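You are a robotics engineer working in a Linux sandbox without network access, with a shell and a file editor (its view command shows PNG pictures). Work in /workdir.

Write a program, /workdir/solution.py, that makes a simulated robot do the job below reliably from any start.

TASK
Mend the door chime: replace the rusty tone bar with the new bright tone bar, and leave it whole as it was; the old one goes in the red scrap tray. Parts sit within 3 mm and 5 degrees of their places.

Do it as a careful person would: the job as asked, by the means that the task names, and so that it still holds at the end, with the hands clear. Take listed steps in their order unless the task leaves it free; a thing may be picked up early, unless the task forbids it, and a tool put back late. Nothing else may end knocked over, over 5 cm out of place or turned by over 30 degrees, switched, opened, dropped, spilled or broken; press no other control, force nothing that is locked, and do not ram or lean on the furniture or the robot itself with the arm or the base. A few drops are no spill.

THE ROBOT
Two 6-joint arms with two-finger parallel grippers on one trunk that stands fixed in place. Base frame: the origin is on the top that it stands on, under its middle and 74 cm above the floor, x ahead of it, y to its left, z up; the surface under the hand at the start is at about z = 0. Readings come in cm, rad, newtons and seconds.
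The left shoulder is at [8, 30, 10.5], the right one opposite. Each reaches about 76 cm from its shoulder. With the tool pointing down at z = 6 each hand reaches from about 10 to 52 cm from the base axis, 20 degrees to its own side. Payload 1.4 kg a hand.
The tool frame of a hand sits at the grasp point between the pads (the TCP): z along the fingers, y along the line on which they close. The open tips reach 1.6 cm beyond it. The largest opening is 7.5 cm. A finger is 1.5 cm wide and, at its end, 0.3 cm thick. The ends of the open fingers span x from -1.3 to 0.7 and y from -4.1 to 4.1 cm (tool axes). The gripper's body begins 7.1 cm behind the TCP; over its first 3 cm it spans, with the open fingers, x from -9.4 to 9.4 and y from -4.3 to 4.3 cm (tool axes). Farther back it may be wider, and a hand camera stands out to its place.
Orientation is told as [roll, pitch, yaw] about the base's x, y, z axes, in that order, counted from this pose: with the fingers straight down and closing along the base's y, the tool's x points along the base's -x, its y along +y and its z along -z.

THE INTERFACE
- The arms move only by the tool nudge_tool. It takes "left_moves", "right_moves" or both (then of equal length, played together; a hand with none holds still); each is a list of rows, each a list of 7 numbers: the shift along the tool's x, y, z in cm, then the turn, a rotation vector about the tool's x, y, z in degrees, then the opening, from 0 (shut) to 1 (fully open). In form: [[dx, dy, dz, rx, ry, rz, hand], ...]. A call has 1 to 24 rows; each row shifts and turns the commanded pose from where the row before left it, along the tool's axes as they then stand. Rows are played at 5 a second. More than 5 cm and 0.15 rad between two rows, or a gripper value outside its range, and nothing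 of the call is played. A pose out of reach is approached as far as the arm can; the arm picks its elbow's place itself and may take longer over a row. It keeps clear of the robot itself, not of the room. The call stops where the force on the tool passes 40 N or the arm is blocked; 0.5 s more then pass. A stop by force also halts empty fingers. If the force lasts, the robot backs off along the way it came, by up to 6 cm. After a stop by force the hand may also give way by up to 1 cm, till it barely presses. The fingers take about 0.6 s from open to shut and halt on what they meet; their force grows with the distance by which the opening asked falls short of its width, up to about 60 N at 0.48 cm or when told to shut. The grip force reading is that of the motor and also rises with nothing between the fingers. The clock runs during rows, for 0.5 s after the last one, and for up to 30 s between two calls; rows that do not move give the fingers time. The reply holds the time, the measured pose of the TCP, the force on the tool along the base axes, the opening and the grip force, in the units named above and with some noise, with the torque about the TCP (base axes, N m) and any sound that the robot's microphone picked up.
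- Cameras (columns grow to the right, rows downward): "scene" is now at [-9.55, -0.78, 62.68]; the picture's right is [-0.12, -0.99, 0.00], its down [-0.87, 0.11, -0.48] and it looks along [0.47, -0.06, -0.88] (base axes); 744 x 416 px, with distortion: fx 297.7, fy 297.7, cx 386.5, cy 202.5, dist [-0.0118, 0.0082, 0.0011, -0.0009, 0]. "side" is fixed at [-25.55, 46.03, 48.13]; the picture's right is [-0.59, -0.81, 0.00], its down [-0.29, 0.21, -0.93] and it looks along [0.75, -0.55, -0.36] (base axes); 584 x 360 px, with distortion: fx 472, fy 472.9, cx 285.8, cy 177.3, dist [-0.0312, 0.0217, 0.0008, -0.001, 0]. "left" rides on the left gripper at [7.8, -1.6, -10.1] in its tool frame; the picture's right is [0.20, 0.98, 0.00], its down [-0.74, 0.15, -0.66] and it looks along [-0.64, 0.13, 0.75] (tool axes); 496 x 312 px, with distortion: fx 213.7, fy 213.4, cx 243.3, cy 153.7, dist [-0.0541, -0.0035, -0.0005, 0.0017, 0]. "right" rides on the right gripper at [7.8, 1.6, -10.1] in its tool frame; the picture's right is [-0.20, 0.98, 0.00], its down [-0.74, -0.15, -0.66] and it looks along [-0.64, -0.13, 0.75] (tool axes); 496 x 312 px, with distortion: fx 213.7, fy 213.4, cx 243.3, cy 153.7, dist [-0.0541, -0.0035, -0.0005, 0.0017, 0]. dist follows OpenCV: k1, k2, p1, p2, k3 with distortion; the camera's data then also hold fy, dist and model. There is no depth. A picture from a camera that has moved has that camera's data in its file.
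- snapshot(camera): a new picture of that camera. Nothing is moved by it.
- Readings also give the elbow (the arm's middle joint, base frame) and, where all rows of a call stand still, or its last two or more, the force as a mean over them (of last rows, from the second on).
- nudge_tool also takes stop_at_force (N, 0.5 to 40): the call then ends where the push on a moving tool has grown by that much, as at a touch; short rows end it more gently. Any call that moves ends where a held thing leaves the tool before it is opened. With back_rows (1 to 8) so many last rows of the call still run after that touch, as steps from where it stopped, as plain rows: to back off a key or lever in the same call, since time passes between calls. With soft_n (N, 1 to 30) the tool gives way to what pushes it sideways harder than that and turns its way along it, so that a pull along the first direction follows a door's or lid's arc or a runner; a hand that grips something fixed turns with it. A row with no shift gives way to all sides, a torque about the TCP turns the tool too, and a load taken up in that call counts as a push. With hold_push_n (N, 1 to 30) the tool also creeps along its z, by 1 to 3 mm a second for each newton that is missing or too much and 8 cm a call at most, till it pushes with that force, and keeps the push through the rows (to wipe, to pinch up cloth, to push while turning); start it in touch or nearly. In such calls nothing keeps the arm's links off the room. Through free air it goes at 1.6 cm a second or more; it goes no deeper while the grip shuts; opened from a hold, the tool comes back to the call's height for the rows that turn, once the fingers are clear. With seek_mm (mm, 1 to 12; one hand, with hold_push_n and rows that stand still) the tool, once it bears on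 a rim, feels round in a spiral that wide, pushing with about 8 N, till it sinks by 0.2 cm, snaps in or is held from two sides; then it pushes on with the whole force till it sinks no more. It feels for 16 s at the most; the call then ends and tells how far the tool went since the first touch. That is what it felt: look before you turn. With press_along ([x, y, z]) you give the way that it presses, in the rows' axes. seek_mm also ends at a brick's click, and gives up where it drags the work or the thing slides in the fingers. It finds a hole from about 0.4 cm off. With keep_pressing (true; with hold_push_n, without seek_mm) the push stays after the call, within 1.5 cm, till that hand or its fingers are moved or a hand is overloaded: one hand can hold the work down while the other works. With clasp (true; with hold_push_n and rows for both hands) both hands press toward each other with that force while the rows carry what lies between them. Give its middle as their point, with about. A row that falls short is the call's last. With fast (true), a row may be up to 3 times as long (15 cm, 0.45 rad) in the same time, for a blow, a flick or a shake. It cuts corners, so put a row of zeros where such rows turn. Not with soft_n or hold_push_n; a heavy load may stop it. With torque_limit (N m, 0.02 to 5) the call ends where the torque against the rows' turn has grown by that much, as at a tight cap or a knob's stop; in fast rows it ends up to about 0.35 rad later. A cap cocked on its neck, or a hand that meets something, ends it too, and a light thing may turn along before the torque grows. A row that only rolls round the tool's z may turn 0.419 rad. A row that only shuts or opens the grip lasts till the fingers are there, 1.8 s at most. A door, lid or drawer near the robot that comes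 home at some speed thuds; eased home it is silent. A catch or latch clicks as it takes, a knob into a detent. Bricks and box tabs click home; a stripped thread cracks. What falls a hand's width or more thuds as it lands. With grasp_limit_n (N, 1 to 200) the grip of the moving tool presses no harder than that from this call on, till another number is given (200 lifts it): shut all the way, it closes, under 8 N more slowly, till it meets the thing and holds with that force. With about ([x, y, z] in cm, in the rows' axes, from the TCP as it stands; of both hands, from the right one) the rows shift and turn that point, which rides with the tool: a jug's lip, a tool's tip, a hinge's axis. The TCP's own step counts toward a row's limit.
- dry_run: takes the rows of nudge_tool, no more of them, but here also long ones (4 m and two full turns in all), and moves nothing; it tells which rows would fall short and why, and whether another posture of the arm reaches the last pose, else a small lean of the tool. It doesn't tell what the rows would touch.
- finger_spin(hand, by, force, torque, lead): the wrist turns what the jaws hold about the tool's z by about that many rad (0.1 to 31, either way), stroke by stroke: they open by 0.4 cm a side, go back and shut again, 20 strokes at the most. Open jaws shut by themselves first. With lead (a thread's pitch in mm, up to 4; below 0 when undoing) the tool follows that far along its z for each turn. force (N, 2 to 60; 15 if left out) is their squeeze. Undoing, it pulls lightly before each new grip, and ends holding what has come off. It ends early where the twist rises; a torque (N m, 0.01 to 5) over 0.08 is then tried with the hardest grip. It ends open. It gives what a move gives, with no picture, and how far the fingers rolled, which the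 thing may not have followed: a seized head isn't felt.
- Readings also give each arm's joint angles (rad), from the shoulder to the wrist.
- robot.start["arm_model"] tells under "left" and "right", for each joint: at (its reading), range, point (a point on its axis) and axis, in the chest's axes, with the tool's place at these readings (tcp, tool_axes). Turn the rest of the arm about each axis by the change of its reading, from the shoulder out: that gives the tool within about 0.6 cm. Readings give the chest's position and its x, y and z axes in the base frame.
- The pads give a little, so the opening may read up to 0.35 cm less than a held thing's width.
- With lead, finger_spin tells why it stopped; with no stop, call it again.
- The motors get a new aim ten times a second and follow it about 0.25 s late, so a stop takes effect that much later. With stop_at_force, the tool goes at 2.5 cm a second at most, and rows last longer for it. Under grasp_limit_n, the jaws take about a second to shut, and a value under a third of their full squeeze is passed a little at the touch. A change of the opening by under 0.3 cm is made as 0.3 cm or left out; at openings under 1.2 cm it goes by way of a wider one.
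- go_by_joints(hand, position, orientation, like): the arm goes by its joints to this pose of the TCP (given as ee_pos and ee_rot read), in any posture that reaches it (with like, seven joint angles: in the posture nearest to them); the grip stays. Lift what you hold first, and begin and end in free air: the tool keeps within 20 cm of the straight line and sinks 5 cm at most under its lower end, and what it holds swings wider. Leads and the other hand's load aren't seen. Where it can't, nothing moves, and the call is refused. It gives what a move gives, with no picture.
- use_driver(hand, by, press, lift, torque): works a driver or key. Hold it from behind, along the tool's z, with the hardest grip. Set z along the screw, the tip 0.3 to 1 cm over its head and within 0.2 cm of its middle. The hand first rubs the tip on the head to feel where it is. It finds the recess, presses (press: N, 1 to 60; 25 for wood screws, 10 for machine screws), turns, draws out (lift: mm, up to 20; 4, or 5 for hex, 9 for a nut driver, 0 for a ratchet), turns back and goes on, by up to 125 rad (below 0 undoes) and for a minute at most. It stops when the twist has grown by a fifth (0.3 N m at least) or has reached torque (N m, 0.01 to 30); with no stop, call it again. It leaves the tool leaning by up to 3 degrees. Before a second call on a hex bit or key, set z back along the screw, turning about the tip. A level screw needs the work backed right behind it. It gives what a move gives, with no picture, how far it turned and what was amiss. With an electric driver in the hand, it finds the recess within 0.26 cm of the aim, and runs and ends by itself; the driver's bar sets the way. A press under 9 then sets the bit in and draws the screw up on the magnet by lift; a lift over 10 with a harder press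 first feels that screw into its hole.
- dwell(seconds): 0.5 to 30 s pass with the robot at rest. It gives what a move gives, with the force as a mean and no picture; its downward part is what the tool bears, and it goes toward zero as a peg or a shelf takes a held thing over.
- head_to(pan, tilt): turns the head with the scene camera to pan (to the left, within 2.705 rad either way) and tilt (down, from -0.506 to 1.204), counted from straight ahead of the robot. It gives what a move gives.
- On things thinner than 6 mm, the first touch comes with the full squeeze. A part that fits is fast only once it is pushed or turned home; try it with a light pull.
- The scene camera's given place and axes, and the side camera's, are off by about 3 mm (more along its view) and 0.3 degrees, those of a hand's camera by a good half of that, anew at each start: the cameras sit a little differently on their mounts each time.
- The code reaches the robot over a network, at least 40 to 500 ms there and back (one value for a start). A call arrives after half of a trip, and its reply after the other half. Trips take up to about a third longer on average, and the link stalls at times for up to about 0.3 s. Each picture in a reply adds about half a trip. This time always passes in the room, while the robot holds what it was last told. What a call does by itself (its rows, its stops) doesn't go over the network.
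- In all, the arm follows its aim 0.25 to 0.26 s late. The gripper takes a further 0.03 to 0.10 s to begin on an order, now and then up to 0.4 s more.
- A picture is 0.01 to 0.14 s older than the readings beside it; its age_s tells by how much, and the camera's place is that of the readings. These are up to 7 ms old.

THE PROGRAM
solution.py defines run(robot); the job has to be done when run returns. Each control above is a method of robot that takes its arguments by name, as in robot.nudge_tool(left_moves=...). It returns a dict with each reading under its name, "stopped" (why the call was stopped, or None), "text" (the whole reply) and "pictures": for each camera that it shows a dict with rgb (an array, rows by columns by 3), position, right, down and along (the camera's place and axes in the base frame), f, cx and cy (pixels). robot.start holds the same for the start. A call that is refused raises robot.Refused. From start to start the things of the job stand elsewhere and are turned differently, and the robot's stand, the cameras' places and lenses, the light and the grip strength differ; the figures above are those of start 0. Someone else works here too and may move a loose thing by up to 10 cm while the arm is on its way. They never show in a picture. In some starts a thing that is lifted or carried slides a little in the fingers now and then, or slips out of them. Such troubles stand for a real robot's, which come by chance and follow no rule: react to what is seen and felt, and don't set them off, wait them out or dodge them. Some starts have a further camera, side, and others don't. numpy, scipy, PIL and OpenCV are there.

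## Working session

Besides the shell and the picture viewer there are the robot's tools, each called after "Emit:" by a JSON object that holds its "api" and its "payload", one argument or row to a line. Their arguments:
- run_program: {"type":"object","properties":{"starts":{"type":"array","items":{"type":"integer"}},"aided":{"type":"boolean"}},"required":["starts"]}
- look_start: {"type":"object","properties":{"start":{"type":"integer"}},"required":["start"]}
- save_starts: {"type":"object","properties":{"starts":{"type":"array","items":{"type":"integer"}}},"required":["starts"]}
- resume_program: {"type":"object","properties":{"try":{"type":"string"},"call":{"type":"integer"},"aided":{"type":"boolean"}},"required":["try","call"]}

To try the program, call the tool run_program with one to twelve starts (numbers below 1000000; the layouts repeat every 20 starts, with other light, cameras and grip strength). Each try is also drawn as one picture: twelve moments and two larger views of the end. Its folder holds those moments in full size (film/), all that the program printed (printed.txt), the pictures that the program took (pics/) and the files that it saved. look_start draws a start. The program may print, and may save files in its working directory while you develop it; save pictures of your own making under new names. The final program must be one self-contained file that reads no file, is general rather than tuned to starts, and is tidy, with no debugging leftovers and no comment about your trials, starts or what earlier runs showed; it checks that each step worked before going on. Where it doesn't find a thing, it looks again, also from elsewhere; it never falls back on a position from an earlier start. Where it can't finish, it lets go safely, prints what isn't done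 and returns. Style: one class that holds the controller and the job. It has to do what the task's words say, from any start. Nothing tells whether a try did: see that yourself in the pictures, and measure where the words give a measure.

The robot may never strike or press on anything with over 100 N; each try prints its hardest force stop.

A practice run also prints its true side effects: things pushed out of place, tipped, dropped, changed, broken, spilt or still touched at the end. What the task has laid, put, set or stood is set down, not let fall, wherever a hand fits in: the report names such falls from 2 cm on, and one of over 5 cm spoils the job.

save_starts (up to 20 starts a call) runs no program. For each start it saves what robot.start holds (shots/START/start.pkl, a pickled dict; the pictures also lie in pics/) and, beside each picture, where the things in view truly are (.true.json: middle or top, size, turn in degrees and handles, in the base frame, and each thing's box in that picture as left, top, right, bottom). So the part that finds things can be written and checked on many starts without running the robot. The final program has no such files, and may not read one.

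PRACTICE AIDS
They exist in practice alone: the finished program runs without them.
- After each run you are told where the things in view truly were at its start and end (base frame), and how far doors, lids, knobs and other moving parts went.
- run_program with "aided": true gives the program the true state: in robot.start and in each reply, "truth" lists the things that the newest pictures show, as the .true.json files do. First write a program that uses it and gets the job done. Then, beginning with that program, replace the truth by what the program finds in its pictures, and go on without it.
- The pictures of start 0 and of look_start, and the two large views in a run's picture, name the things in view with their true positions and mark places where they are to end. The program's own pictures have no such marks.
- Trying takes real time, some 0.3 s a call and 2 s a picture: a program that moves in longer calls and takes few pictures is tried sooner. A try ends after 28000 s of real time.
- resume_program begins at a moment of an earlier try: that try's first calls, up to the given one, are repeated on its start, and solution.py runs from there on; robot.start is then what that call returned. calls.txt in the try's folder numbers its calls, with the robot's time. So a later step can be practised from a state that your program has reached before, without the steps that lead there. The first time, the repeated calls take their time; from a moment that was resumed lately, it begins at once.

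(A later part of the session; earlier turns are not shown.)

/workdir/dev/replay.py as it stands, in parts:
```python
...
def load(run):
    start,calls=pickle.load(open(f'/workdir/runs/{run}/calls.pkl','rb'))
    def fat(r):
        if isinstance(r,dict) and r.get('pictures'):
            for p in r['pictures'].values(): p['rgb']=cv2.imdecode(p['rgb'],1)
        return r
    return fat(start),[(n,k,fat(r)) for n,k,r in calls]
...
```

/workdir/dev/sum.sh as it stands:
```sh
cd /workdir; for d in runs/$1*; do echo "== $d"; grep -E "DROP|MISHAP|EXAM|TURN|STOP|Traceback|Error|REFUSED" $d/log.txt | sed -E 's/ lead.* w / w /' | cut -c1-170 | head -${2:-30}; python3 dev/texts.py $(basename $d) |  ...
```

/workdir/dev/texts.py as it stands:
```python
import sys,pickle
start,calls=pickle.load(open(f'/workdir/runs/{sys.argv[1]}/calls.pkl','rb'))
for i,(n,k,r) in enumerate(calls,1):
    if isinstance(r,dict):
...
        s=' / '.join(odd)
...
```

```bash
cd /workdir && sh dev/sum.sh 033_start34 24; sh dev/sum.sh 033_start22 60; sh dev/sum.sh 033_start40 40
```

```text
== runs/033_start34
 57  80.5 DROP r tip [-0.99 6.81 9.66] w 1.50 thing [-0.62 7.26 9.45][48.1 -37.5 -13.0] keeper
 59  82.7 MISHAP the keeper slipped out of the fingers
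 67  97.5 EXAMINED [1.36 6.6  3.37] [ 0.41 -0.91  0.01] [[1.0, 0.0], [1.0, -0.09], [0.75, 0.0]]
 67  97.5 TURN right [ 24.   0. -25.] [80.  0.  5.]
 76 110.6 MISHAP the fingers did not get down beside the keeper
 84 125.7 EXAMINED [1.36 6.63 3.35] [ 0.33 -0.94  0.01] [[1.0, 0.0], [1.0, -0.12], [0.79, 0.0]]
 84 125.7 TURN right [ 4.  0. -5.] [80.  0. -5.]
119 169.4 EXAMINED [  5.04 -22.93   1.89] [ 0.98 -0.19  0.  ] [[1.0, 0.0], [1.0, 0.0], [1.0, -0.37]]
119 169.4 TURN right [-11.   0.   5.] [80.  0.  5.]
148 203.8 EXAMINED [  5.05 -22.97   1.8 ] [ 0.21  0.98 -0.  ] [[1.0, 0.0], [1.0, 0.18], [1.0, 0.0]]
148 203.8 TURN right [78.  0. 25.] [ 90.   0. -35.]
181 244.2 EXAMINED [  5.14 -23.41   1.81] [0.   0.01 1.  ] [[1.0, 0.34], [1.0, 0.16], [1.0, 0.16]]
192 261.3 DROP r tip [4.36 -9.73 6.83] w 1.31 thing [4.56 -9.46 6.72][48.1 -40.0 -6.8] keeper
194 263.2 MISHAP the keeper slipped out of the fingers
202 279.0 EXAMINED [ 4.69 -4.05  4.39] [-1.    0.   -0.01] [[0.82, 0.0], [0.76, 0.0], [1.0, -0.3]]
242 388.4 EXAMINED [-3.2  -3.91  4.37] [-1.    0.03  0.01] [[0.81, 0.0], [1.0, -0.23]]
242 388.4 TURN right [ -1.   0. -35.] [80.  0. 35.]
274 428.1 EXAMINED [  5.36 -22.87   1.87] [0.14 0.99 0.01] [[0.97, 0.0], [1.0, 0.21], [0.95, 0.0]]
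274 428.1 TURN right [82.  0. 35.] [ 80.  -0. -35.]
308 470.4 EXAMINED [  5.17 -22.88   1.84] [0.01 0.   1.  ] [[1.0, 0.29], [1.0, 0.16], [1.0, 0.14]]
344 512.1 MISHAP the fingers missed the keeper
356 524.6 MISHAP the fingers missed the keeper
367 536.9 MISHAP the fingers missed the keeper
378 548.6 MISHAP the fingers missed the keeper
== runs/033_start22
100 148.7 DROP r tip [-7.10 -13.78 3.21] w 1.48 thing [-7.35 -13.41 2.64][25.9 22.8 -4.4] keeper
102 150.9 MISHAP the keeper slipped out of the fingers
118 184.1 EXAMINED [-7.5  -9.66  2.84] [0.28 0.96 0.01] [[0.85, 0.0], [0.63, 0.26]]
118 184.1 TURN right [74.  0. 15.] [80.  0. 15.]
127 197.6 MISHAP the fingers did not get down beside the keeper
151 255.2 EXAMINED [-7.52 -9.67  2.79] [ 0.31  0.95 -0.01] [[0.74, 0.0], [0.77, 0.2]]
151 255.2 TURN right [ 72.  -0. -25.] [ 80.   0. -25.]
180 293.5 EXAMINED [  4.97 -23.22   1.98] [0.14 0.99 0.02] [[0.95, 0.0], [0.97, 0.0]]
180 293.5 TURN right [82.  0. 35.] [ 70.   0. -35.]
212 336.2 EXAMINED [  4.95 -23.04   1.97] [0. 0. 1.] [[1.0, 0.38], [0.93, 0.08]]
222 352.5 DROP r tip [-7.35 -14.54 3.33] w 1.36 thing [-7.47 -14.37 3.10][35.5 24.6 -3.4] keeper
224 354.7 MISHAP the keeper slipped out of the fingers
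230 364.8 EXAMINED [-10.08 -11.96   0.93] [-0.23  0.97 -0.  ] [[0.82, 0.0], [0.83, 0.18]]
230 364.8 TURN right [ -2.   0. -15.] [ 80.   0. -15.]
231 372.1 MISHAP the right hand was stopped
237 382.9 EXAMINED [-10.04 -11.88   0.9 ] [-0.08  1.   -0.01] [[0.8, 0.0], [0.78, 0.24]]
237 382.9 TURN right [ 5.  0. -5.] [80.  0.  5.]
241 392.4 MISHAP the keeper is no longer in its place
291 522.3 EXAMINED [-10.04 -11.96   0.96] [-0.08  1.    0.  ] [[0.72, 0.0], [0.8, 0.17]]
291 522.3 TURN right [ 5.  0. -5.] [80.  0.  5.]
295 531.4 MISHAP the keeper is no longer in its place
317 581.6 EXAMINED [-10.05 -11.88   0.93] [-0.09  1.   -0.01] [[0.77, 0.0], [0.81, 0.19]]
317 581.6 TURN right [ 5.  0. -5.] [80.  0.  5.]
327 598.1 MISHAP the fingers did not get down beside the keeper
375 721.8 EXAMINED [-10.08 -12.35   1.35] [-0.13  0.99  0.01] [[0.72, 0.0], [0.73, 0.26]]
375 721.8 TURN right [-8.  0. 15.] [80.  0. 15.]
386 739.2 MISHAP the fingers did not get down beside the keeper
402 774.9 EXAMINED [-10.09 -11.81   0.79] [-0.28  0.96  0.01] [[0.68, 0.0], [0.8, 0.22]]
402 774.9 TURN right [  2.   0. -15.] [ 80.   0. -15.]
403 782.0 MISHAP the right hand was stopped
415 805.8 EXAMINED [-10.12 -11.79   0.81] [-0.22  0.98  0.01] [[0.71, 0.0], [0.88, 0.26]]
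415 805.8 TURN right [ -2.   0. -15.] [ 80.   0. -15.]
416 813.0 MISHAP the right hand was stopped
456 910.9 EXAMINED [-10.12 -11.84   0.84] [-0.22  0.98  0.  ] [[0.7, 0.0], [0.82, 0.25]]
456 910.9 TURN right [ -2.   0. -15.] [ 80.   0. -15.]
457 918.5 MISHAP the right hand was stopped
481 974.3 EXAMINED [-10.06 -11.86   0.91] [-0.18  0.98  0.  ] [[0.78, 0.0], [0.8, 0.12]]
481 974.3 TURN right [ -4.   0. -15.] [ 80.   0. -15.]
482 982.0 MISHAP the right hand was stopped
506 1037.2 EXAMINED [-10.12 -11.86   0.88] [-0.23  0.97  0.  ] [[0.68, 0.0], [0.83, 0.18]]
506 1037.2 TURN right [ -2.   0. -15.] [ 80.   0. -15.]
507 1044.2 MISHAP the right hand was stopped
537 1115.9 EXAMINED [ -9.28 -25.14   0.74] [-0.92  0.39 -0.  ] [[0.86, 0.0], [0.47, 0.09]]
537 1115.9 TURN right [ -8.   0. -35.] [80.  0. 35.]
541 1121.9 MISHAP the keeper is no longer in its place
553 1151.5 EXAMINED [-10.11 -11.95   0.97] [-0.25  0.97 -0.  ] [[0.69, 0.0], [0.8, 0.23]]
553 1151.5 TURN right [ -0.   0. -15.] [ 80.   0. -15.]
554 1158.2 MISHAP the right hand was stopped
566 1180.3 EXAMINED [-10.06 -11.79   0.8 ] [-0.08  1.   -0.01] [[0.75, 0.0], [0.8, 0.23]]
566 1180.3 TURN right [  5.   0. -15.] [80.  0.  5.]
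569 1188.2 MISHAP the right hand was stopped
575 1198.3 EXAMINED [-10.03 -11.9    0.94] [-0.1   1.   -0.01] [[0.67, 0.0], [0.81, 0.17]]
575 1198.3 TURN right [ 6. -0. -5.] [80.  0.  5.]
579 1207.2 MISHAP the keeper is no longer in its place
625 1318.2 EXAMINED [-10.13 -11.82   0.83] [-0.09  1.   -0.01] [[0.68, 0.0], [0.83, 0.21]]
625 1318.2 TURN right [  5.   0. -15.] [80.  0.  5.]
628 1325.8 MISHAP the right hand was stopped
679 1448.6 EXAMINED [-10.06 -11.94   0.95] [-0.09  1.    0.  ] [[0.8, 0.0], [0.76, 0.27]]
679 1448.6 MISHAP no hand can take the keeper where it lies
721 1550.6 EXAMINED [-10.03 -11.9    0.9 ] [-0.09  1.   -0.01] [[0.69, 0.0], [0.77, 0.25]]
231 right hand : row 15 (row 15: the arm would meet the robot's body; short by 0.2 cm and 0.07 rad)
403 right hand : row 14 (row 14: the arm would meet the robot's body; short by 0.2 cm and 0.087 rad)
416 right hand : row 15 (row 15: the arm would meet the robot's body; short by 0.3 cm and 0.087 rad)
457 right hand : row 15 (row 15: the arm would meet the robot's body; short by 0.3 cm and 0.087 rad)
== runs/033_start40
185 292.4 DROP r tip [-2.59 -3.08 8.87] w 1.34 thing [-2.39 -2.90 8.71][47.4 -39.7 -4.0] keeper
187 295.0 MISHAP the keeper slipped out of the fingers
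195 313.0 EXAMINED [-1.34 -4.07  3.44] [ 0.81 -0.58 -0.01] [[0.85, 0.0], [0.92, 0.0], [0.74, -0.43]]
195 313.0 TURN right [ 39.   0. -15.] [ 80.   0. -15.]
227 365.7 EXAMINED [  4.93 -23.13   2.05] [ 0.98 -0.19  0.  ] [[0.96, 0.0], [1.0, 0.0], [0.88, -0.34]]
227 365.7 TURN right [-11.   0.   5.] [80.  0.  5.]
256 411.8 EXAMINED [  5.01 -23.1    2.01] [0.25 0.97 0.  ] [[0.97, 0.0], [1.0, 0.29], [0.95, 0.0]]
256 411.8 TURN right [76.  0. 35.] [ 90.   0. -35.]
290 467.1 EXAMINED [  5.12 -23.28   2.06] [-0.01  0.    1.  ] [[1.0, 0.24], [0.9, 0.11], [0.8, 0.13]]
345 546.0 DROP r tip [-3.06 5.07 8.79] w 1.34 thing [-2.88 5.31 8.65][47.7 -39.7 -3.0] keeper
347 548.7 MISHAP the keeper slipped out of the fingers
363 590.1 EXAMINED [2.11 5.45 3.37] [ 0.07 -1.    0.01] [[0.87, 0.0], [0.96, -0.03], [0.77, 0.0]]
363 590.1 TURN right [  4.   0. -35.] [80.  0.  5.]
372 605.8 MISHAP the fingers did not get down beside the keeper
388 649.7 EXAMINED [2.14 5.47 3.35] [ 0.07 -1.    0.01] [[0.93, 0.0], [0.98, -0.07], [0.62, 0.0]]
388 649.7 TURN right [  4.   0. -35.] [80.  0.  5.]
399 667.1 MISHAP the right hand met something on its way
415 710.9 EXAMINED [2.13 5.36 3.51] [-0.06  1.    0.  ] [[0.96, 0.0], [0.86, 0.02], [0.68, 0.0]]
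415 710.9 TURN right [  3.   0. -35.] [80.  0.  5.]
424 726.5 MISHAP the right hand met something on its way
432 744.8 EXAMINED [2.14 5.47 3.36] [ 0.07 -1.    0.  ] [[0.95, 0.0], [0.98, -0.12], [0.69, 0.0]]
432 744.8 TURN right [  4.   0. -35.] [80.  0.  5.]
464 797.0 EXAMINED [  5.11 -22.69   2.04] [ 0.98 -0.18  0.  ] [[0.98, 0.0], [0.98, 0.0], [0.93, -0.35]]
464 797.0 TURN right [-10.   0.   5.] [80.  0.  5.]
492 841.6 EXAMINED [  5.04 -22.84   2.  ] [ 0.2   0.98 -0.  ] [[0.97, 0.0], [1.0, 0.31], [0.95, 0.0]]
492 841.6 TURN right [79.  0. 35.] [ 80.  -0. -35.]
524 893.5 EXAMINED [  5.1  -23.06   1.94] [-0.    0.01  1.  ] [[1.0, 0.22], [1.0, 0.14], [0.9, 0.16]]
```

```bash
cd /workdir && awk '$1>=36 && $1<=66' runs/033_start26/log.txt | grep -v " see " | cut -c1-175; python3 dev/texts.py 033_start26 | sed -n 1,8p | cut -c1-400; cat dev/texts.py
```

```text
 36  45.8 pull r tip [-4.13 4.07 4.52] lead [0.17 -0.08 1.62] F [1.6 1.2 -9.8] w 1.50 -9.8 0.0
 37  46.8 pull r tip [-4.14 4.02 4.51] lead [0.19 -0.04 1.92] F [0.2 0.9 -10.7] w 1.51 -10.7 -0.8
 39  52.8 move l tip [-7.29 19.30 8.52] lead [-0.01 -0.01 -0.02] F [0.5 -0.6 0.2] w 0.00 off [0.01 0.01 0.02]
 40  52.8 look left sc 0.57 sup 87 x [0.08 0.39 0.39][-1.0 4.1 -1.6] g [0.9 0.9 1.0]
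 41  55.2 move l tip [-7.40 14.61 4.95] lead [0.11 -0.25 0.03] F [-1.5 -0.1 0.7] w 0.00 off [-0.10 0.30 -0.04]
 42  55.2 look left sc 0.62 sup 100 x [-0.14 -0.14 -0.13][0.3 -0.0 -0.0] g [0.9 0.9 0.9]
 43  56.9 move l tip [-7.20 13.33 2.81] lead [-0.11 -0.00 -0.30] F [-0.1 1.1 0.4] w 0.00 off [0.10 0.03 0.31]
 44  57.7 settled l tip [-7.30 13.28 2.47] lead [-0.09 0.01 -0.24] F [-0.9 0.6 0.2] w 0.00 off [-0.00 -0.02 -0.03]
 45  59.7 push l tip [-7.36 13.48 2.14] lead [-1.11 1.65 -2.60] F [0.4 3.7 11.0] w 0.00 6.0 2.5 11.0
 46  61.6 push l tip [-7.33 13.60 1.99] lead [-2.34 3.49 -4.20] F [-2.0 3.5 16.0] w 0.00 12.0 3.3 16.0
 47  63.0 push l tip [-7.34 13.74 1.72] lead [-3.22 4.77 -5.02] F [-1.4 3.5 20.4] w 0.00 16.2 2.1 20.4
 48  64.2 pull r tip [-4.04 4.05 4.48] lead [0.09 -0.07 0.65] F [-0.6 0.9 -4.8] w 1.50 -4.8 19.6
 49  65.4 pull r tip [-4.05 4.03 4.50] lead [0.10 -0.05 1.33] F [-0.5 0.9 -8.5] w 1.50 -8.5 20.5
 50  66.6 pull r tip [-4.17 3.95 4.50] lead [0.21 0.04 2.03] F [-0.3 1.2 -14.6] w 1.50 -14.6 21.0
 51   HEARD pop
 51  67.8 pull r tip [-3.68 4.30 7.36] lead [-0.18 -0.22 -0.11] F [0.6 0.1 -0.4] w 1.51 -0.4 19.7
 52  68.7 move r tip [-3.98 4.16 7.32] lead [-0.10 -0.08 0.02] F [1.0 0.2 -0.2] w 1.51 thing [-3.98 4.09 6.76][0.3 -0.4 0.0] off [0.09 0.08 -0.04]
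 54  76.2 move l tip [-3.61 55.50 12.38] lead [0.07 0.10 -0.03] F [-0.5 -0.2 -0.2] w 0.00 off [-0.12 -0.13 -0.01]
 55   STOP stopped in row 11 (right hand): the force on the tool passed its limit at 72 N (the readings are from after the stop); the command
 55   HEARD pop
 55  79.4 MISHAP the right hand was stopped
 56  83.4 move r tip [-0.51 8.30 3.73] lead [0.47 -0.13 -0.01] F [-0.3 0.2 0.7] w 1.51 thing [-0.51 8.23 3.17][-0.1 0.7 1.2] off [-0.48 0.13 -0.02]
 57  83.4 look right sc 0.95 sup 158 x [-0.23 0.07 -0.01][-0.2 -0.0 -0.0] g [0.9 0.8 0.9]
 58  84.7 sink r tip [-0.36 8.18 3.13] lead [0.65 -0.11 0.12] F [-0.1 -0.9 -0.2] w 1.50 thing [-0.36 8.10 2.58][-0.5 0.9 1.3] off [-0.32 0.02 1.08]
 59  85.5 sink r tip [-0.25 8.11 3.11] lead [0.76 -0.04 -0.25] F [-0.4 -0.4 3.7] w 1.50 thing [-0.26 8.03 2.55][-0.5 0.9 1.2] off [-0.22 -0.05 1.05]
 60  86.3 sink r tip [-0.25 8.11 3.08] lead [0.91 0.01 -0.62] F [-1.4 -0.2 4.2] w 1.50 thing [-0.25 8.03 2.53][-0.5 0.9 1.2] off [-0.21 -0.05 1.03]
 61  87.1 sink r tip [-0.24 8.13 3.07] lead [1.05 0.02 -1.01] F [-1.4 -1.1 5.2] w 1.50 thing [-0.24 8.06 2.52][-0.5 0.9 1.2] off [-0.21 -0.02 1.02]
 64  91.2 move r tip [-0.77 8.24 5.48] lead [0.44 0.03 0.59] F [-0.5 0.5 -0.4] w 2.70 off [-0.45 -0.01 -0.60]
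 65  91.2 look right sc 0.96 sup 154 x [-0.16 0.05 -0.04][-0.1 -0.0 -0.0] g [0.9 0.9 0.9]
55 heard: pop / stops so far: 1, the hardest at 72 N / stopped in row 11 (right hand): the force on the tool passed its limit at 72 N (the readings are from after the stop); the commanded pose is now the measured one
56 stops so far: 1, the hardest at 72 N
58 stops so far: 1, the hardest at 72 N
59 stops so far: 1, the hardest at 72 N
60 stops so far: 1, the hardest at 72 N
61 stops so far: 1, the hardest at 72 N
62 stops so far: 1, the hardest at 72 N
63 stops so far: 1, the hardest at 72 N
import sys,pickle
start,calls=pickle.load(open(f'/workdir/runs/{sys.argv[1]}/calls.pkl','rb'))
for i,(n,k,r) in enumerate(calls,1):
    if isinstance(r,dict):
        t=r['text'].split('\n'); odd=[l for l in t if "joints allow" not in l and not l.startswith(('t:','left_','right_','chest','head','picture'))]
        s=' / '.join(odd)
        if n=='nudge_tool' and (len(sys.argv)>2 and str(i) in sys.argv[2:] or len(sys.argv)==2 and len(s)>20): print(i,s[:420])
```

```bash
cd /workdir && python3 - <<'E'
import pickle,numpy as np
np.set_printoptions(precision=2,suppress=True,linewidth=200)
start,calls=pickle.load(open('runs/033_start26/calls.pkl','rb'))
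for i in (51,52,53,54,55,56):
    n,k,r=calls[i-1]
    print(i,n,[x for x in k if 'moves' not in x])
    for h in('left_moves','right_moves'):
        if h in k and i>=55: print(h); print(np.array(k[h]))
    print(r['text'] if i>=54 else '')
E
awk '$1>=55 && $1<=66' runs/033_start26/log.txt | grep " see " | cut -c1-175
```

```text
51 nudge_tool []

52 nudge_tool []

53 nudge_tool []

54 nudge_tool []
t: 76.2
left_ee_pos: [31.17, 41.8, 13.74]
left_ee_rot: [-0.04, -0.23, -1.546]
left_contact_force: [-0.5, -0.2, -0.2]
left_torque: [0.02, 0.0, 0.0]
left_width: 0.0
left_finger_force: 38.9
left_joint angles: [-0.414, 0.075, 0.0, 1.679, 1.515, 1.374, -1.976]
left_elbow: [9.69, 31.6, 36.82]
right_ee_pos: [30.29, -9.43, 8.7]
right_ee_rot: [0.043, -0.375, 1.529]
right_contact_force: [0.6, -0.2, -0.4]
right_torque: [0.01, -0.03, 0.03]
right_width: 1.51
right_finger_force: 51.6
right_joint angles: [0.639, 0.099, 0.0, 1.861, 0.974, 1.253, -0.866]
right_elbow: [9.69, -27.21, 36.81]
left joints allow a turn about the tool's z of: [0.0, -4.189]
chest position: [0.01, 0.0, 10.5]
chest axes: [[1.0, 0.0, 0.0], [0.0, 1.0, 0.0], [0.0, 0.0, 1.0]]
head pan, tilt: [0.01, 0.799]
55 nudge_tool []
right_moves
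[[-0.35 -0.43  0.32  3.83 -4.86 -0.23  0.  ]
 [-0.31 -0.41  0.38  3.83 -4.86 -0.23  0.  ]
 [-0.28 -0.39  0.43  3.83 -4.86 -0.23  0.  ]
 [-0.24 -0.36  0.48  3.83 -4.86 -0.23  0.  ]
 [-0.19 -0.32  0.52  3.83 -4.86 -0.23  0.  ]
 [-0.15 -0.29  0.55  3.83 -4.86 -0.23  0.  ]
 [-0.1  -0.25  0.58  3.83 -4.86 -0.23  0.  ]
 [-0.05 -0.21  0.61  3.83 -4.86 -0.23  0.  ]
 [ 0.01 -0.17  0.62  3.83 -4.86 -0.23  0.  ]
 [ 0.06 -0.13  0.63  3.83 -4.86 -0.23  0.  ]
 [ 0.    0.   -0.    0.   -0.    0.    0.  ]]
t: 79.4
left_ee_pos: [31.18, 41.77, 13.73]
left_ee_rot: [-0.042, -0.23, -1.546]
left_contact_force: [0.0, -1.0, -0.3]
left_torque: [-0.01, 0.0, -0.01]
left_width: 0.0
left_finger_force: 39.4
left_joint angles: [-0.412, 0.075, 0.0, 1.679, 1.515, 1.374, -1.976]
left_elbow: [9.69, 31.6, 36.82]
right_ee_pos: [34.84, -6.93, 8.48]
right_ee_rot: [-0.903, -1.04, 1.88]
right_contact_force: [-3.0, -1.8, 5.0]
right_torque: [-0.7, 0.41, -0.28]
right_width: 1.51
right_finger_force: 50.8
right_joint angles: [0.604, -0.222, 0.0, 2.737, -0.613, 1.283, -0.529]
right_elbow: [2.91, -32.2, 36.31]
right joints allow a turn about the tool's z of: [2.618, -1.396]
chest position: [0.01, 0.0, 10.5]
chest axes: [[1.0, 0.0, 0.0001], [0.0, 1.0, 0.0], [-0.0001, 0.0, 1.0]]
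head pan, tilt: [0.01, 0.799]
heard: pop
stops so far: 1, the hardest at 72 N
stopped in row 11 (right hand): the force on the tool passed its limit at 72 N (the readings are from after the stop); the commanded pose is now the measured one
56 nudge_tool []
right_moves
[[-1.14 -0.52 -0.42 -0.    0.   -0.    0.  ]
 [-1.14 -0.52 -0.42 -0.    0.   -0.    0.  ]
 [-1.14 -0.52 -0.42 -0.    0.   -0.    0.  ]
 [-1.14 -0.52 -0.42 -0.    0.   -0.    0.  ]
 [ 0.93  0.5   0.38 -1.57  1.71  0.7   0.  ]
 [ 0.92  0.48  0.42 -1.57  1.71  0.7   0.  ]
 [ 0.58  0.38  0.36 -3.27  3.53  1.13  0.  ]
 [ 0.61  0.36  0.44 -3.36  3.63  0.84  0.  ]
 [ 0.62  0.34  0.53 -3.43  3.75  0.55  0.  ]
 [ 0.62  0.3   0.62 -3.46  3.86  0.25  0.  ]
 [ 0.6   0.26  0.7  -3.47  3.98 -0.06  0.  ]
 [ 0.17  0.13  0.36 -3.45  4.1  -0.36  0.  ]
 [ 0.07  0.1   0.29 -3.4   4.23 -0.66  0.  ]
 [-0.11  0.06  0.07 -3.33  4.35 -0.95  0.  ]
 [-0.1   0.05  0.08 -3.23  4.48 -1.23  0.  ]
 [-0.1   0.04  0.1  -3.11  4.6  -1.5   0.  ]
 [ 0.5  -0.07  1.31  0.   -0.   -0.    0.  ]]
t: 83.4
left_ee_pos: [31.18, 41.77, 13.73]
left_ee_rot: [-0.042, -0.23, -1.546]
left_contact_force: [-0.2, -0.2, 0.6]
left_torque: [0.0, -0.01, 0.0]
left_width: 0.0
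left_finger_force: 39.0
left_joint angles: [-0.412, 0.075, 0.0, 1.679, 1.515, 1.374, -1.976]
left_elbow: [9.69, 31.6, 36.82]
right_ee_pos: [33.85, -5.33, 5.08]
right_ee_rot: [0.063, -0.367, 1.543]
right_contact_force: [-0.3, 0.2, 0.7]
right_torque: [0.03, 0.03, 0.0]
right_width: 1.51
right_finger_force: 50.4
right_joint angles: [0.668, 0.342, 0.0, 1.709, 0.899, 1.251, -0.855]
right_elbow: [14.49, -23.29, 35.4]
right joints allow a turn about the tool's z of: [2.967, -1.222]
chest position: [0.01, 0.0, 10.5]
chest axes: [[1.0, 0.0, 0.0], [0.0, 1.0, 0.0], [0.0, 0.0, 1.0]]
head pan, tilt: [0.01, 0.799]
stops so far: 1, the hardest at 72 N
 57  83.4 see keeper sc 0.54 sup 7 at [-0.38 8.04 3.10][-0.1 0.4 1.2] x [-0.00 0.00 -0.00][-0.0 0.0 0.0]
 65  91.2 see keeper sc 0.98 sup 39 at [-0.17 8.24 2.50][0.0 0.0 1.3] x [0.15 0.10 -0.00][0.0 0.0 -0.0]
```

View /workdir/runs/033_start26/film.png

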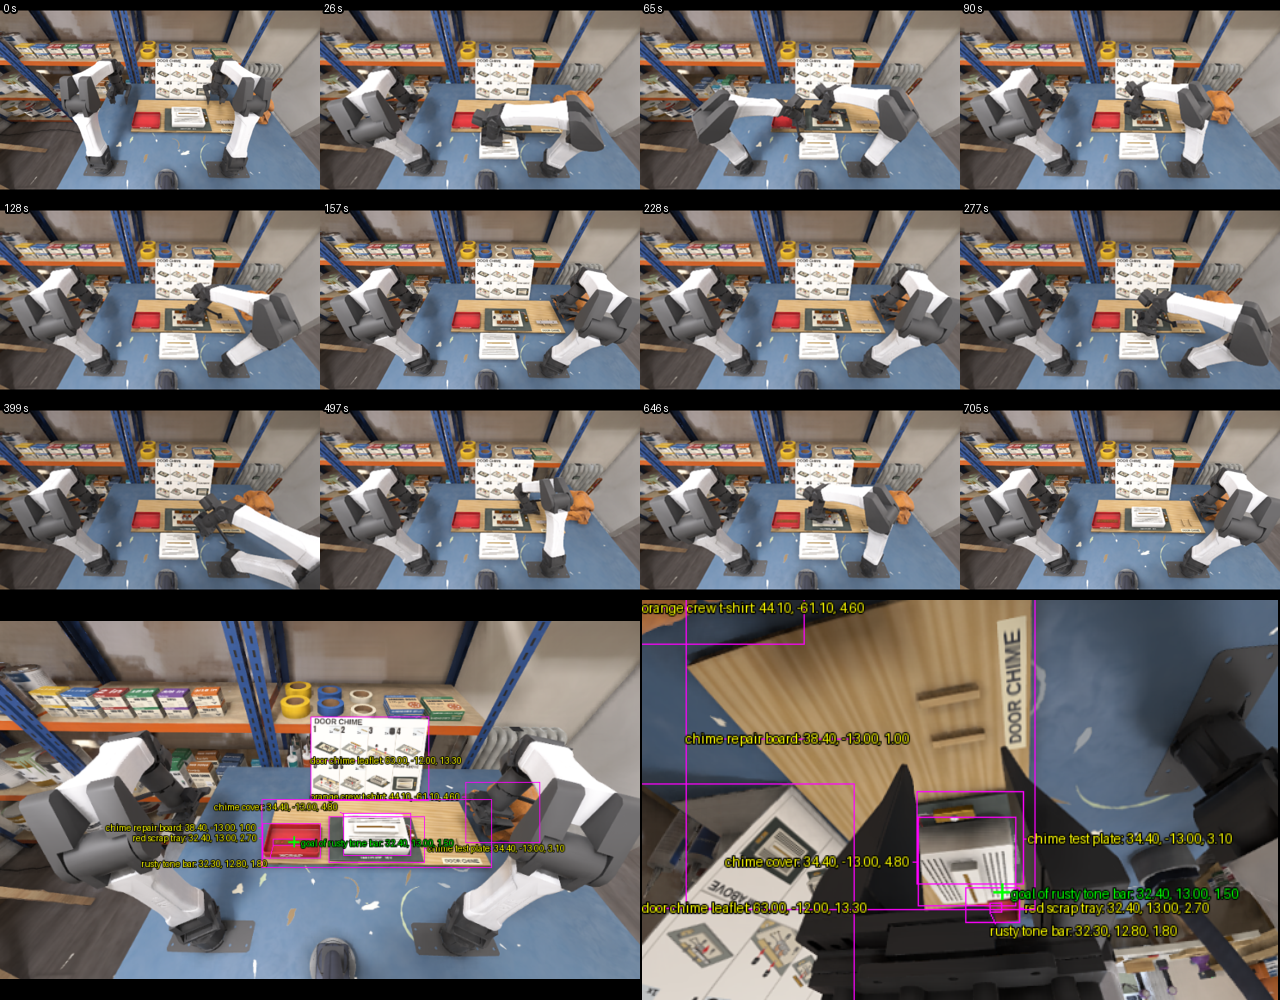

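```bash
cd /workdir && for d in runs/*; do [ -f $d/log.txt ] || continue; n=$(grep -c "DROP" $d/log.txt); s=$(grep "slipped out" $d/log.txt | sed -E 's/.*the (.*) slipped.*/\1/' | tr '\n' ','); [ -n "$s" ] && echo "$(basename $d) injected=$n slips=$s"; done | cut -c1-140; ls runs | wc -l
```

```text
010_start26 injected=0 slips=rusty bar,
011_start28 injected=0 slips=rusty bar,
012_start20 injected=0 slips=cover,
012_start26 injected=0 slips=rusty bar,bright bar,keeper,
012_start27 injected=0 slips=bright bar,
018_start28 injected=3 slips=keeper,keeper,keeper,
019_start26 injected=1 slips=keeper,keeper,
019_start28 injected=2 slips=keeper,keeper,
020_start26 injected=2 slips=keeper,keeper,
020_start28 injected=1 slips=keeper,
023_start20 injected=3 slips=cover,cover,rusty bar,rusty bar,rusty bar,bright bar,
023_start27 injected=4 slips=cover,rusty bar,rusty bar,rusty bar,
023_start28 injected=3 slips=cover,rusty bar,rusty bar,
024_start21 injected=1 slips=rusty bar,
024_start28 injected=4 slips=cover,rusty bar,rusty bar,rusty bar,
024_start34 injected=3 slips=bright bar,bright bar,bright bar,
025_start21 injected=4 slips=rusty bar,rusty bar,bright bar,bright bar,
025_start34 injected=5 slips=rusty bar,rusty bar,rusty bar,bright bar,bright bar,
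027_start21 injected=2 slips=bright bar,
027_start23 injected=1 slips=rusty bar,
027_start34 injected=0 slips=keeper,
028_start21 injected=1 slips=rusty bar,
028_start23 injected=1 slips=rusty bar,
028_start28 injected=1 slips=rusty bar,
029_start21 injected=1 slips=rusty bar,rusty bar,
029_start28 injected=2 slips=rusty bar,bright bar,
030_start21 injected=2 slips=rusty bar,bright bar,bright bar,
030_start23 injected=1 slips=rusty bar,bright bar,
030_start28 injected=1 slips=rusty bar,
031_start21 injected=2 slips=rusty bar,bright bar,
031_start28 injected=2 slips=rusty bar,bright bar,bright bar,
033_start22 injected=2 slips=keeper,keeper,
033_start26 injected=1 slips=keeper,
033_start34 injected=2 slips=keeper,keeper,
033_start40 injected=2 slips=keeper,keeper,
80
```

```bash
cd /workdir && cat dev/sol.py && python3 - <<'E'
import pickle,numpy as np,glob,re
np.set_printoptions(precision=2,suppress=True,linewidth=200)
seen=set()
for f in sorted(glob.glob('runs/*/calls.pkl')):
    try: start,calls=pickle.load(open(f,'rb'))
    except Exception as e: continue
    for i,(n,k,r) in enumerate(calls,1):
        if isinstance(r,dict) and "robot's body" in r['text']:
            h='right' if 'right_moves' in k else 'left'
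            key=tuple(np.round(np.array(r[h+'_joint angles'])/0.15))
            if key in seen: continue
            seen.add(key)
            print(f[5:-10],i,h[0],np.array(r[h+'_ee_pos']),np.degrees(r[h+'_ee_rot']).round(),np.array(r[h+'_joint angles']))
print(start['arm_model']['right'])
E
```

```text
import sys,pickle,glob; sys.path.insert(0,'dev')
from ba import *
p=pickle.load(open('/tmp/par.pkl','rb'))
V=views(['runs/004_start0/log.pkl']); ims=[]
for i in (10,13,17,19):
    v=V[i]; f=search(v,bench(p)+inside(p),v.T0,inv(v.M),SIG); row=[]
    for z in (3.75,5.0):
        s=45; X,Y=np.meshgrid(np.arange(4,-4,-1/s),np.arange(4.2,-4.2,-1/s),indexing='ij')
        im=sample(cv2.resize(v.rgb,None,fx=3,fy=3,interpolation=cv2.INTER_CUBIC),(project(v,apply(f.T,np.stack([X,Y,0*X+z],-1)))+.5)*3-.5)
        im=(255*(np.clip(im,0,255)/255)**.7).astype('u1')[...,::-1].copy()
        for k in range(-3,4):
            for j in range(-4,5): cv2.circle(im,(int((4.2-j)*s),int((4-k)*s)),1,(0,255,0),-1)
        cv2.putText(im,'%d z%.2f eye %s'%(i,z,inv(f.T)[:3,3].round(0)),(3,12),0,.4,(0,255,255)); row.append(im)
    ims.append(np.vstack(row))
cv2.imwrite('/tmp/a.png',np.hstack(ims))
019_start26 126 r [  9.88 -19.03   8.6 ] [  2. -18.  54.] [ 1.21 -0.79  0.    2.45  1.16  1.62  0.25]
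019_start26 135 r [ 12.99 -18.43   8.47] [  3. -18.  45.] [ 0.98 -0.71  0.    2.44  1.09  1.58  0.18]
019_start26 232 r [ 15.04 -18.57   8.76] [  3. -18.  42.] [ 0.86 -0.65  0.    2.41  1.07  1.57  0.13]
019_start28 126 r [ 15.86 -19.85   8.07] [ -2. -16.  37.] [ 0.84 -0.61  0.    2.41  1.08  1.66  0.19]
019_start28 197 r [ 16.37 -19.7    8.27] [ -2. -16.  38.] [ 0.82 -0.59  0.    2.4   1.07  1.65  0.16]
020_start28 115 r [ 17.42 -32.61   9.23] [ 2. 13. 84.] [ 0.39 -0.49  0.    2.38  1.38  1.75 -1.06]
020_start28 116 r [ 17.44 -32.87   9.18] [ 0. 13. 82.] [ 0.38 -0.5   0.    2.39  1.37  1.76 -1.04]
027_start21 252 r [15.03 -6.47  9.92] [-42.   3.  96.] [ 1.66  0.07  0.    2.04  1.08  2.3  -0.01]
027_start21 259 r [ 15.84 -10.67  11.14] [-45.   3.  92.] [ 1.66 -0.06  0.    2.14  1.16  2.35  0.08]
027_start21 335 r [14.93 -6.97 10.94] [-44.   3.  93.] [1.67 0.09 0.   2.   1.17 2.33 0.08]
027_start34 425 r [ 13.96 -15.94   7.91] [  1. -15.  55.] [ 1.03 -0.52  0.    2.38  1.02  1.56  0.06]
030_start21 332 l [16.17 14.63 10.22] [  0. -51. -89.] [ 0.49 -0.84  0.    2.56  0.89  0.83 -0.85]
033_start22 231 r [ 24.16 -30.99   7.16] [  0. -20.  17.] [-0.09 -0.51  0.    2.41  0.91  1.44 -0.36]
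033_start22 403 r [ 23.89 -30.79   7.04] [  0. -20.  20.] [-0.08 -0.52  0.    2.42  0.92  1.42 -0.41]
033_start22 457 r [ 24.16 -30.83   7.09] [  0. -20.  18.] [-0.08 -0.51  0.    2.41  0.91  1.44 -0.38]
033_start22 554 r [ 24.23 -30.83   7.15] [ -0. -20.  18.] [-0.07 -0.51  0.    2.41  0.91  1.44 -0.37]
033_start22 626 r [ 24.19 -30.68   6.9 ] [  0. -20.  19.] [-0.07 -0.5   0.    2.42  0.91  1.43 -0.38]
033_start26 116 r [ 20.3  -20.35   8.73] [  4. -18.  43.] [ 0.52 -0.52  0.    2.35  1.01  1.44 -0.22]
033_start26 125 r [ 20.67 -20.33   8.77] [  3. -20.  43.] [ 0.52 -0.53  0.    2.36  0.99  1.45 -0.22]
033_start26 126 r [ 20.63 -20.31   8.74] [  3. -20.  43.] [ 0.53 -0.53  0.    2.36  0.99  1.45 -0.21]
033_start26 133 r [ 20.56 -20.15   8.72] [  3. -19.  43.] [ 0.53 -0.52  0.    2.35  0.99  1.45 -0.2 ]
033_start26 221 r [ 20.94 -19.9    8.52] [  3. -23.  46.] [ 0.52 -0.56  0.    2.39  0.94  1.41 -0.28]
{'at': [0.00663, 0.45099, 0.0, 1.28631, 1.42681, 1.56591, 0.00489], 'range': [[-2.58309, 3.01942], [-1.53589, 2.05949], [0.0, 0.0], [0.03491, 3.05433], [-1.53589, 1.53589], [0.03491, 3.10669], [-2.05949, 2.05949]], 'point': [[6.0, -30.0, -4.09], [8.0, -29.98, 0.0], [8.0, -29.98, 0.0], [19.51, -29.91, 23.76], [44.66, -29.74, 25.62], [48.44, -29.72, 18.14], [44.42, -29.73, 14.7]], 'axis': [[0.0, 0.0, 1.0], [-0.0066, 1.0, 0.0], [0.0, 0.0, 0.0], [-0.0066, 1.0, 0.0], [-0.0066, 1.0, 0.0], [-0.9997, -0.0066, 0.0224], [-0.0224, 0.0047, -0.9997]], 'slides': [False, False, False, False, False, False, False], 'tcp': [39.72, -29.67, 1.7], 'tool_axes': [[-0.9998, -0.0017, 0.0224], [-0.0016, 1.0, 0.0048], [-0.0224, 0.0047, -0.9997]]}
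```

```bash
cd /workdir && for d in runs/010_start26 runs/011_start28 runs/012_start20 runs/012_start26 runs/012_start27 runs/019_start26 runs/027_start34 runs/029_start2* runs/030_start2[13] runs/031_start28; do echo "== $d"; awk '/DROP/{drop=1} / (move|settled|sink|gripped|pull) /{last=$0} /slipped out/{ if(!drop){print last; print $0}; drop=0 }' $d/log.txt | sed -E 's/ lead.* w / w /' | cut -c1-150; done; sh dev/sum.sh 027_start34 8
```

```text
== runs/010_start26
 98 100.3 move r tip [-4.29 -0.07 4.92] w 2.11 thing [-4.28 -0.12 5.23][-0.3 0.4 -0.0] off [-0.28 -0.12 -0.42]
 99 102.2 MISHAP the rusty bar slipped out of the fingers
== runs/011_start28
106 115.6 move l tip [-4.12 0.16 4.87] w 2.11 thing [-4.11 0.12 5.37][0.2 0.3 0.2] off [-0.04 0.11 -0.28]
107 118.4 MISHAP the rusty bar slipped out of the fingers
== runs/012_start20
429 421.4 gripped r tip [-17.64 8.78 6.56] w 3.54 
431 426.2 MISHAP the cover slipped out of the fingers
== runs/012_start26
 93  96.9 move r tip [-4.19 -0.11 5.02] w 2.11 thing [-4.19 -0.05 5.33][-0.3 0.5 -0.1] off [-0.15 -0.04 -0.32]
 94  99.7 MISHAP the rusty bar slipped out of the fingers
131 144.1 gripped r tip [-2.60 -25.52 1.68] w 2.11 
133 146.1 MISHAP the bright bar slipped out of the fingers
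178 191.7 gripped r tip [-0.03 5.45 2.80] w 1.40 
180 195.0 MISHAP the keeper slipped out of the fingers
== runs/012_start27
114 116.8 gripped r tip [-2.55 -25.43 1.72] w 2.11 
116 118.9 MISHAP the bright bar slipped out of the fingers
== runs/019_start26
 93 131.2 move l tip [-3.60 55.49 12.35] w 0.00 off [-0.10 -0.14 -0.04]
 94 133.3 MISHAP the keeper slipped out of the fingers
== runs/027_start34
 99 131.1 move l tip [-8.80 50.59 12.33] w 0.00 off [0.06 -0.21 -0.06]
100 133.5 MISHAP the keeper slipped out of the fingers
== runs/029_start21
159 218.1 move r tip [-2.34 25.97 4.51] w 2.08 thing [-2.34 25.95 4.15][-1.5 0.5 0.0] off [-0.11 0.05 -1.04]
161 222.8 MISHAP the rusty bar slipped out of the fingers
== runs/029_start28
== runs/030_start21
225 302.4 gripped r tip [-2.33 -7.06 2.83] w 2.01 
227 305.8 MISHAP the bright bar slipped out of the fingers
== runs/030_start23
192 282.2 gripped r tip [-2.63 -25.66 1.89] w 2.12 
194 285.1 MISHAP the bright bar slipped out of the fingers
== runs/031_start28
301 402.7 gripped r tip [4.74 -21.76 1.36] w 2.08 
303 404.9 MISHAP the bright bar slipped out of the fingers
== runs/027_start34
100   STOP stopped in row 10 (right hand): the held thing left the tool; the commanded pose is now the measured one
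100 133.5 MISHAP the keeper slipped out of the fingers
130 203.6 EXAMINED [ -9.53 -26.36   0.22] [0.06 1.   0.  ] [[0.73, 0.0], [0.42, 0.0]]
158 273.0 EXAMINED [-11.43   6.9    2.65] [-0.01  0.    1.  ] [[0.79, 0.0], [0.82, 0.1]]
162 279.1 MISHAP the keeper is no longer in its place
176 304.9 EXAMINED [-0.45 -2.04  5.97] [-0.99 -0.15  0.02] [[0.43, -0.12], [0.93, 0.0]]
186 335.8 EXAMINED [-11.37   7.55   2.18] [ 0. -0. -1.] [[0.6, -0.41], [0.91, 0.15]]
186 335.8 MISHAP no hand can take the keeper where it lies
425 right hand : row 13 (row 13: the arm would meet the robot's body; short by 0.2 cm and 0.105 rad)
```

```bash
cd /workdir && cat dev/replay.py dev/edit.py; awk '$1>=194 && $1<=202' runs/033_start34/log.txt | awk '!/ see / || (/ see / && $7>0.75)' | sed -E 's/ lead.* w / w /' | cut -c1-150 | head -40
```

```text
"""replay.py RUN call call ... : replays a run with its own solution.py (or CUR=1: the current one) and draws these looks"""
import sys,os,pickle,importlib.util,numpy as np,cv2
sys.path.insert(0,'/workdir/dev'); from draw import *
def load(run):
    start,calls=pickle.load(open(f'/workdir/runs/{run}/calls.pkl','rb'))
    def fat(r):
        if isinstance(r,dict) and r.get('pictures'):
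            for p in r['pictures'].values(): p['rgb']=cv2.imdecode(p['rgb'],1)
        return r
    return fat(start),[(n,k,fat(r)) for n,k,r in calls]
def module(path):
    sp=importlib.util.spec_from_file_location('S',path); S=importlib.util.module_from_spec(sp); sp.loader.exec_module(S); return S
class End(BaseException): pass
class Fake:
    class Refused(Exception): pass
    def __init__(s,run,last): s.start,s.calls=load(run); s.i=0; s.last=last
    def __getattr__(s,name):
        def call(**kw):
            if s.i>=min(len(s.calls),s.last) or s.calls[s.i][0]!=name: raise End()
            s.i+=1; r=s.calls[s.i-1][2]
            if isinstance(r,str): raise s.Refused(r)
            return r
        return call
def replay(run,last=10**6,cur=False):
    S=module('/workdir/solution.py' if cur else f'/workdir/runs/{run}/solution.py'); tap=S.Tap(Fake(run,last)); job=S.Dev(tap); job.keep={}
    try: job.run()
    except End: pass
    except Exception as e: print('ended',repr(e))
    return S,job
if __name__=='__main__':
    run=sys.argv[1]; want=list(map(int,sys.argv[2:])); S,job=replay(run,max(want),os.environ.get('CUR'))
    sc=float(os.environ.get('SC',1.5)); ims=[]
    for n in want:
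        v,f=job.keep[n]; im=draw(S,v,[] if os.environ.get('RAW') else f,sc,str(n))
        if os.environ.get('CROP'):
            a=[int(int(x)*sc) for x in os.environ['CROP'].split(',')]; im=im[a[1]:a[3],a[0]:a[2]].copy(); cv2.putText(im,str(n),(3,14),0,.5,(0,255,255))
        ims.append(im)
    grid(ims,int(os.environ.get('NC',2)))
def sub(path, pairs):
    s=open(path).read()
    for a,b in pairs:
        assert s.count(a)==1,(s.count(a),a)
        s=s.replace(a,b)
    open(path,'w').write(s)
def method(path,name,new):
    """replace a method (or add the new text after it if new starts with +)"""
    import re
    s=open(path).read()
    m=re.search(r'^    def %s\(.*?(?=^    def |^    # ----|^    @|^\ndef )'%name,s,re.S|re.M); assert m,name
    if new.startswith('+'): s=s[:m.end()]+new[1:].lstrip('\n')+'\n'+s[m.end():]
    else: s=s[:m.start()]+(new.lstrip('\n')+'\n' if new else '')+s[m.end():]
    open(path,'w').write(s)
194 263.2 MISHAP the keeper slipped out of the fingers
196 265.5 move r tip [4.20 -9.71 10.43] w 1.10 off [0.04 -0.02 -0.36]
197 269.2 move r tip [4.45 -6.63 7.24] w 7.50 off [0.07 -0.20 0.04]
198 269.2 look right sc 0.93 sup 194 x [-0.00 0.01 0.01][-0.0 -0.0 -0.1] g [0.8 0.8 0.8]
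198 269.2 see keeper sc 0.64 sup 25 at [5.11 -10.89 1.90][-0.0 -0.0 0.3] x [-0.03 -0.45 -0.00][-0.0 -0.0 0.2]
198 269.2 see keeper sc 0.65 sup 26 at [4.30 -10.73 2.64][0.6 90.0 -0.6] x [-0.09 -0.30 -0.01][-0.0 -0.0 -0.9]
198 269.2 see keeper sc 0.51 sup 20 at [4.53 -11.11 2.65][-47.9 80.4 47.9] x [-0.18 0.16 -0.00][-0.0 -0.0 16.4]
198 269.2 see keeper sc 0.65 sup 26 at [5.04 -11.05 2.65][-71.9 67.5 71.9] x [0.13 0.14 -0.00][0.0 -0.0 3.4]
198 269.2 see keeper sc 0.44 sup 17 at [5.46 -10.79 2.65][-110.3 29.7 110.3] x [0.25 0.20 -0.00][-0.0 0.0 14.8]
198 269.2 see keeper sc 0.36 sup 14 at [8.18 -8.33 1.90][0.0 0.0 0.9] x [0.30 0.10 0.00][0.0 0.0 0.8]
198 269.2 see keeper sc 0.40 sup 15 at [7.57 -8.69 2.65][26.3 87.2 -26.3] x [0.32 -0.64 -0.00][-0.0 -0.0 -33.7]
198 269.2 see keeper sc 0.47 sup 18 at [7.63 -8.84 2.65][-38.9 83.8 38.9] x [0.28 -0.05 0.00][0.0 -0.0 4.6]
198 269.2 see keeper sc 0.33 sup 12 at [7.64 -9.17 2.65][-75.0 65.4 75.0] x [0.00 0.34 -0.00][0.0 -0.0 7.6]
198 269.2 see keeper sc 0.52 sup 19 at [8.53 -8.81 2.65][-102.3 40.1 102.3] x [0.02 -0.16 0.00][-0.0 0.0 2.1]
198 269.2 see keeper sc 0.33 sup 13 at [8.28 -5.92 1.90][0.0 0.0 -0.9] x [0.40 0.26 0.00][0.0 0.0 -1.0]
198 269.2 see keeper sc 0.49 sup 18 at [6.85 -5.95 2.65][5.6 89.9 -5.6] x [-0.28 0.14 -0.00][-0.0 -0.0 -7.2]
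198 269.2 see keeper sc 0.36 sup 14 at [7.63 -6.45 2.65][-36.9 84.4 36.9] x [0.38 0.01 0.00][0.0 -0.0 2.0]
198 269.2 see keeper sc 0.49 sup 18 at [7.83 -7.10 2.65][-57.7 76.0 57.7] x [-0.20 -0.14 -0.00][-0.0 -0.0 -15.7]
198 269.2 see keeper sc 0.38 sup 14 at [8.78 -6.39 2.65][-106.3 35.1 106.3] x [-0.05 -0.39 0.00][-0.0 0.0 8.4]
198 269.2 see keeper sc 0.39 sup 14 at [7.77 -3.84 1.90][-0.0 -0.0 0.1] x [-0.35 -0.16 -0.00][-0.0 -0.0 -0.0]
198 269.2 see keeper sc 0.49 sup 17 at [7.82 -3.78 2.65][-0.0 90.0 0.0] x [0.45 -0.10 0.00][0.0 -0.0 -0.1]
198 269.2 see keeper sc 0.44 sup 16 at [7.83 -3.97 2.65][-32.0 85.8 32.0] x [0.33 -0.05 0.00][0.0 0.0 -4.2]
198 269.2 see keeper sc 0.42 sup 16 at [7.94 -4.61 2.65][-73.1 66.7 73.1] x [-0.18 0.24 -0.00][0.0 0.0 5.1]
198 269.2 see keeper sc 0.47 sup 17 at [8.42 -4.16 2.65][-93.5 49.7 93.5] x [0.18 -0.01 0.00][0.0 0.0 -11.1]
198 269.2 see keeper sc 0.57 sup 18 at [6.68 -3.05 1.91][-0.0 0.0 4.4] x [0.56 0.88 0.01][-0.0 0.0 4.3]
198 269.2 see keeper sc 0.67 sup 12 at [4.66 -3.17 2.66][-2.3 90.0 2.3] x [-0.71 0.81 0.01][0.0 -0.0 2.8]
198 269.2 see keeper sc 0.42 sup 13 at [5.78 -4.52 2.65][-39.9 83.4 39.9] x [0.09 -0.10 0.00][0.0 0.0 5.9]
198 269.2 see keeper sc 0.68 sup 26 at [6.76 -3.84 2.66][-68.8 69.6 68.8] x [0.84 -0.65 0.01][-0.0 -0.0 -0.7]
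198 269.2 see keeper sc 0.59 sup 16 at [6.67 -3.95 2.66][-93.2 50.0 93.2] x [0.33 -0.52 0.01][-0.0 -0.0 -11.6]
198 269.2 see keeper sc 0.56 sup 22 at [8.10 -10.44 1.90][-0.0 -0.0 1.4] x [0.21 0.24 0.00][-0.0 -0.0 1.2]
198 269.2 see keeper sc 0.46 sup 17 at [7.42 -10.47 2.65][14.0 89.2 -14.0] x [0.25 -0.00 0.00][0.0 0.0 -18.0]
198 269.2 see keeper sc 0.49 sup 18 at [7.72 -11.20 2.65][-42.5 82.5 42.5] x [0.25 -0.13 0.00][0.0 0.0 9.4]
198 269.2 see keeper sc 0.45 sup 18 at [7.71 -11.33 2.65][-49.0 80.0 49.0] x [0.02 -0.14 0.00][0.0 0.0 -27.1]
198 269.2 see keeper sc 0.51 sup 19 at [8.70 -10.96 2.65][-115.0 22.8 115.0] x [-0.07 -0.11 0.00][-0.0 0.0 22.4]
199 272.8 move r tip [5.44 -6.22 6.93] w 7.50 off [0.04 -0.08 -0.27]
200 272.8 look right sc 0.88 sup 222 x [0.08 -0.01 0.02][0.1 -0.0 0.1] g [0.8 0.8 0.8]
200 272.8 see keeper sc 0.48 sup 17 at [4.12 -5.86 5.27][0.0 -0.0 3.9] x [-0.30 -1.48 -0.03][0.0 -0.0 3.7]
200 272.8 see keeper sc 0.60 sup 20 at [3.28 -5.62 6.02][1.7 90.0 -1.7] x [-0.38 -1.26 -0.03][-0.0 -0.0 -2.3]
200 272.8 see keeper sc 0.53 sup 16 at [3.17 -5.80 6.02][-6.0 89.9 6.0] x [-1.28 -0.55 -0.03][0.0 0.0 -37.5]
200 272.8 see keeper sc 0.59 sup 19 at [4.42 -6.68 6.01][-82.6 59.6 82.6] x [-1.58 0.22 -0.04][-0.0 0.0 18.3]
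```

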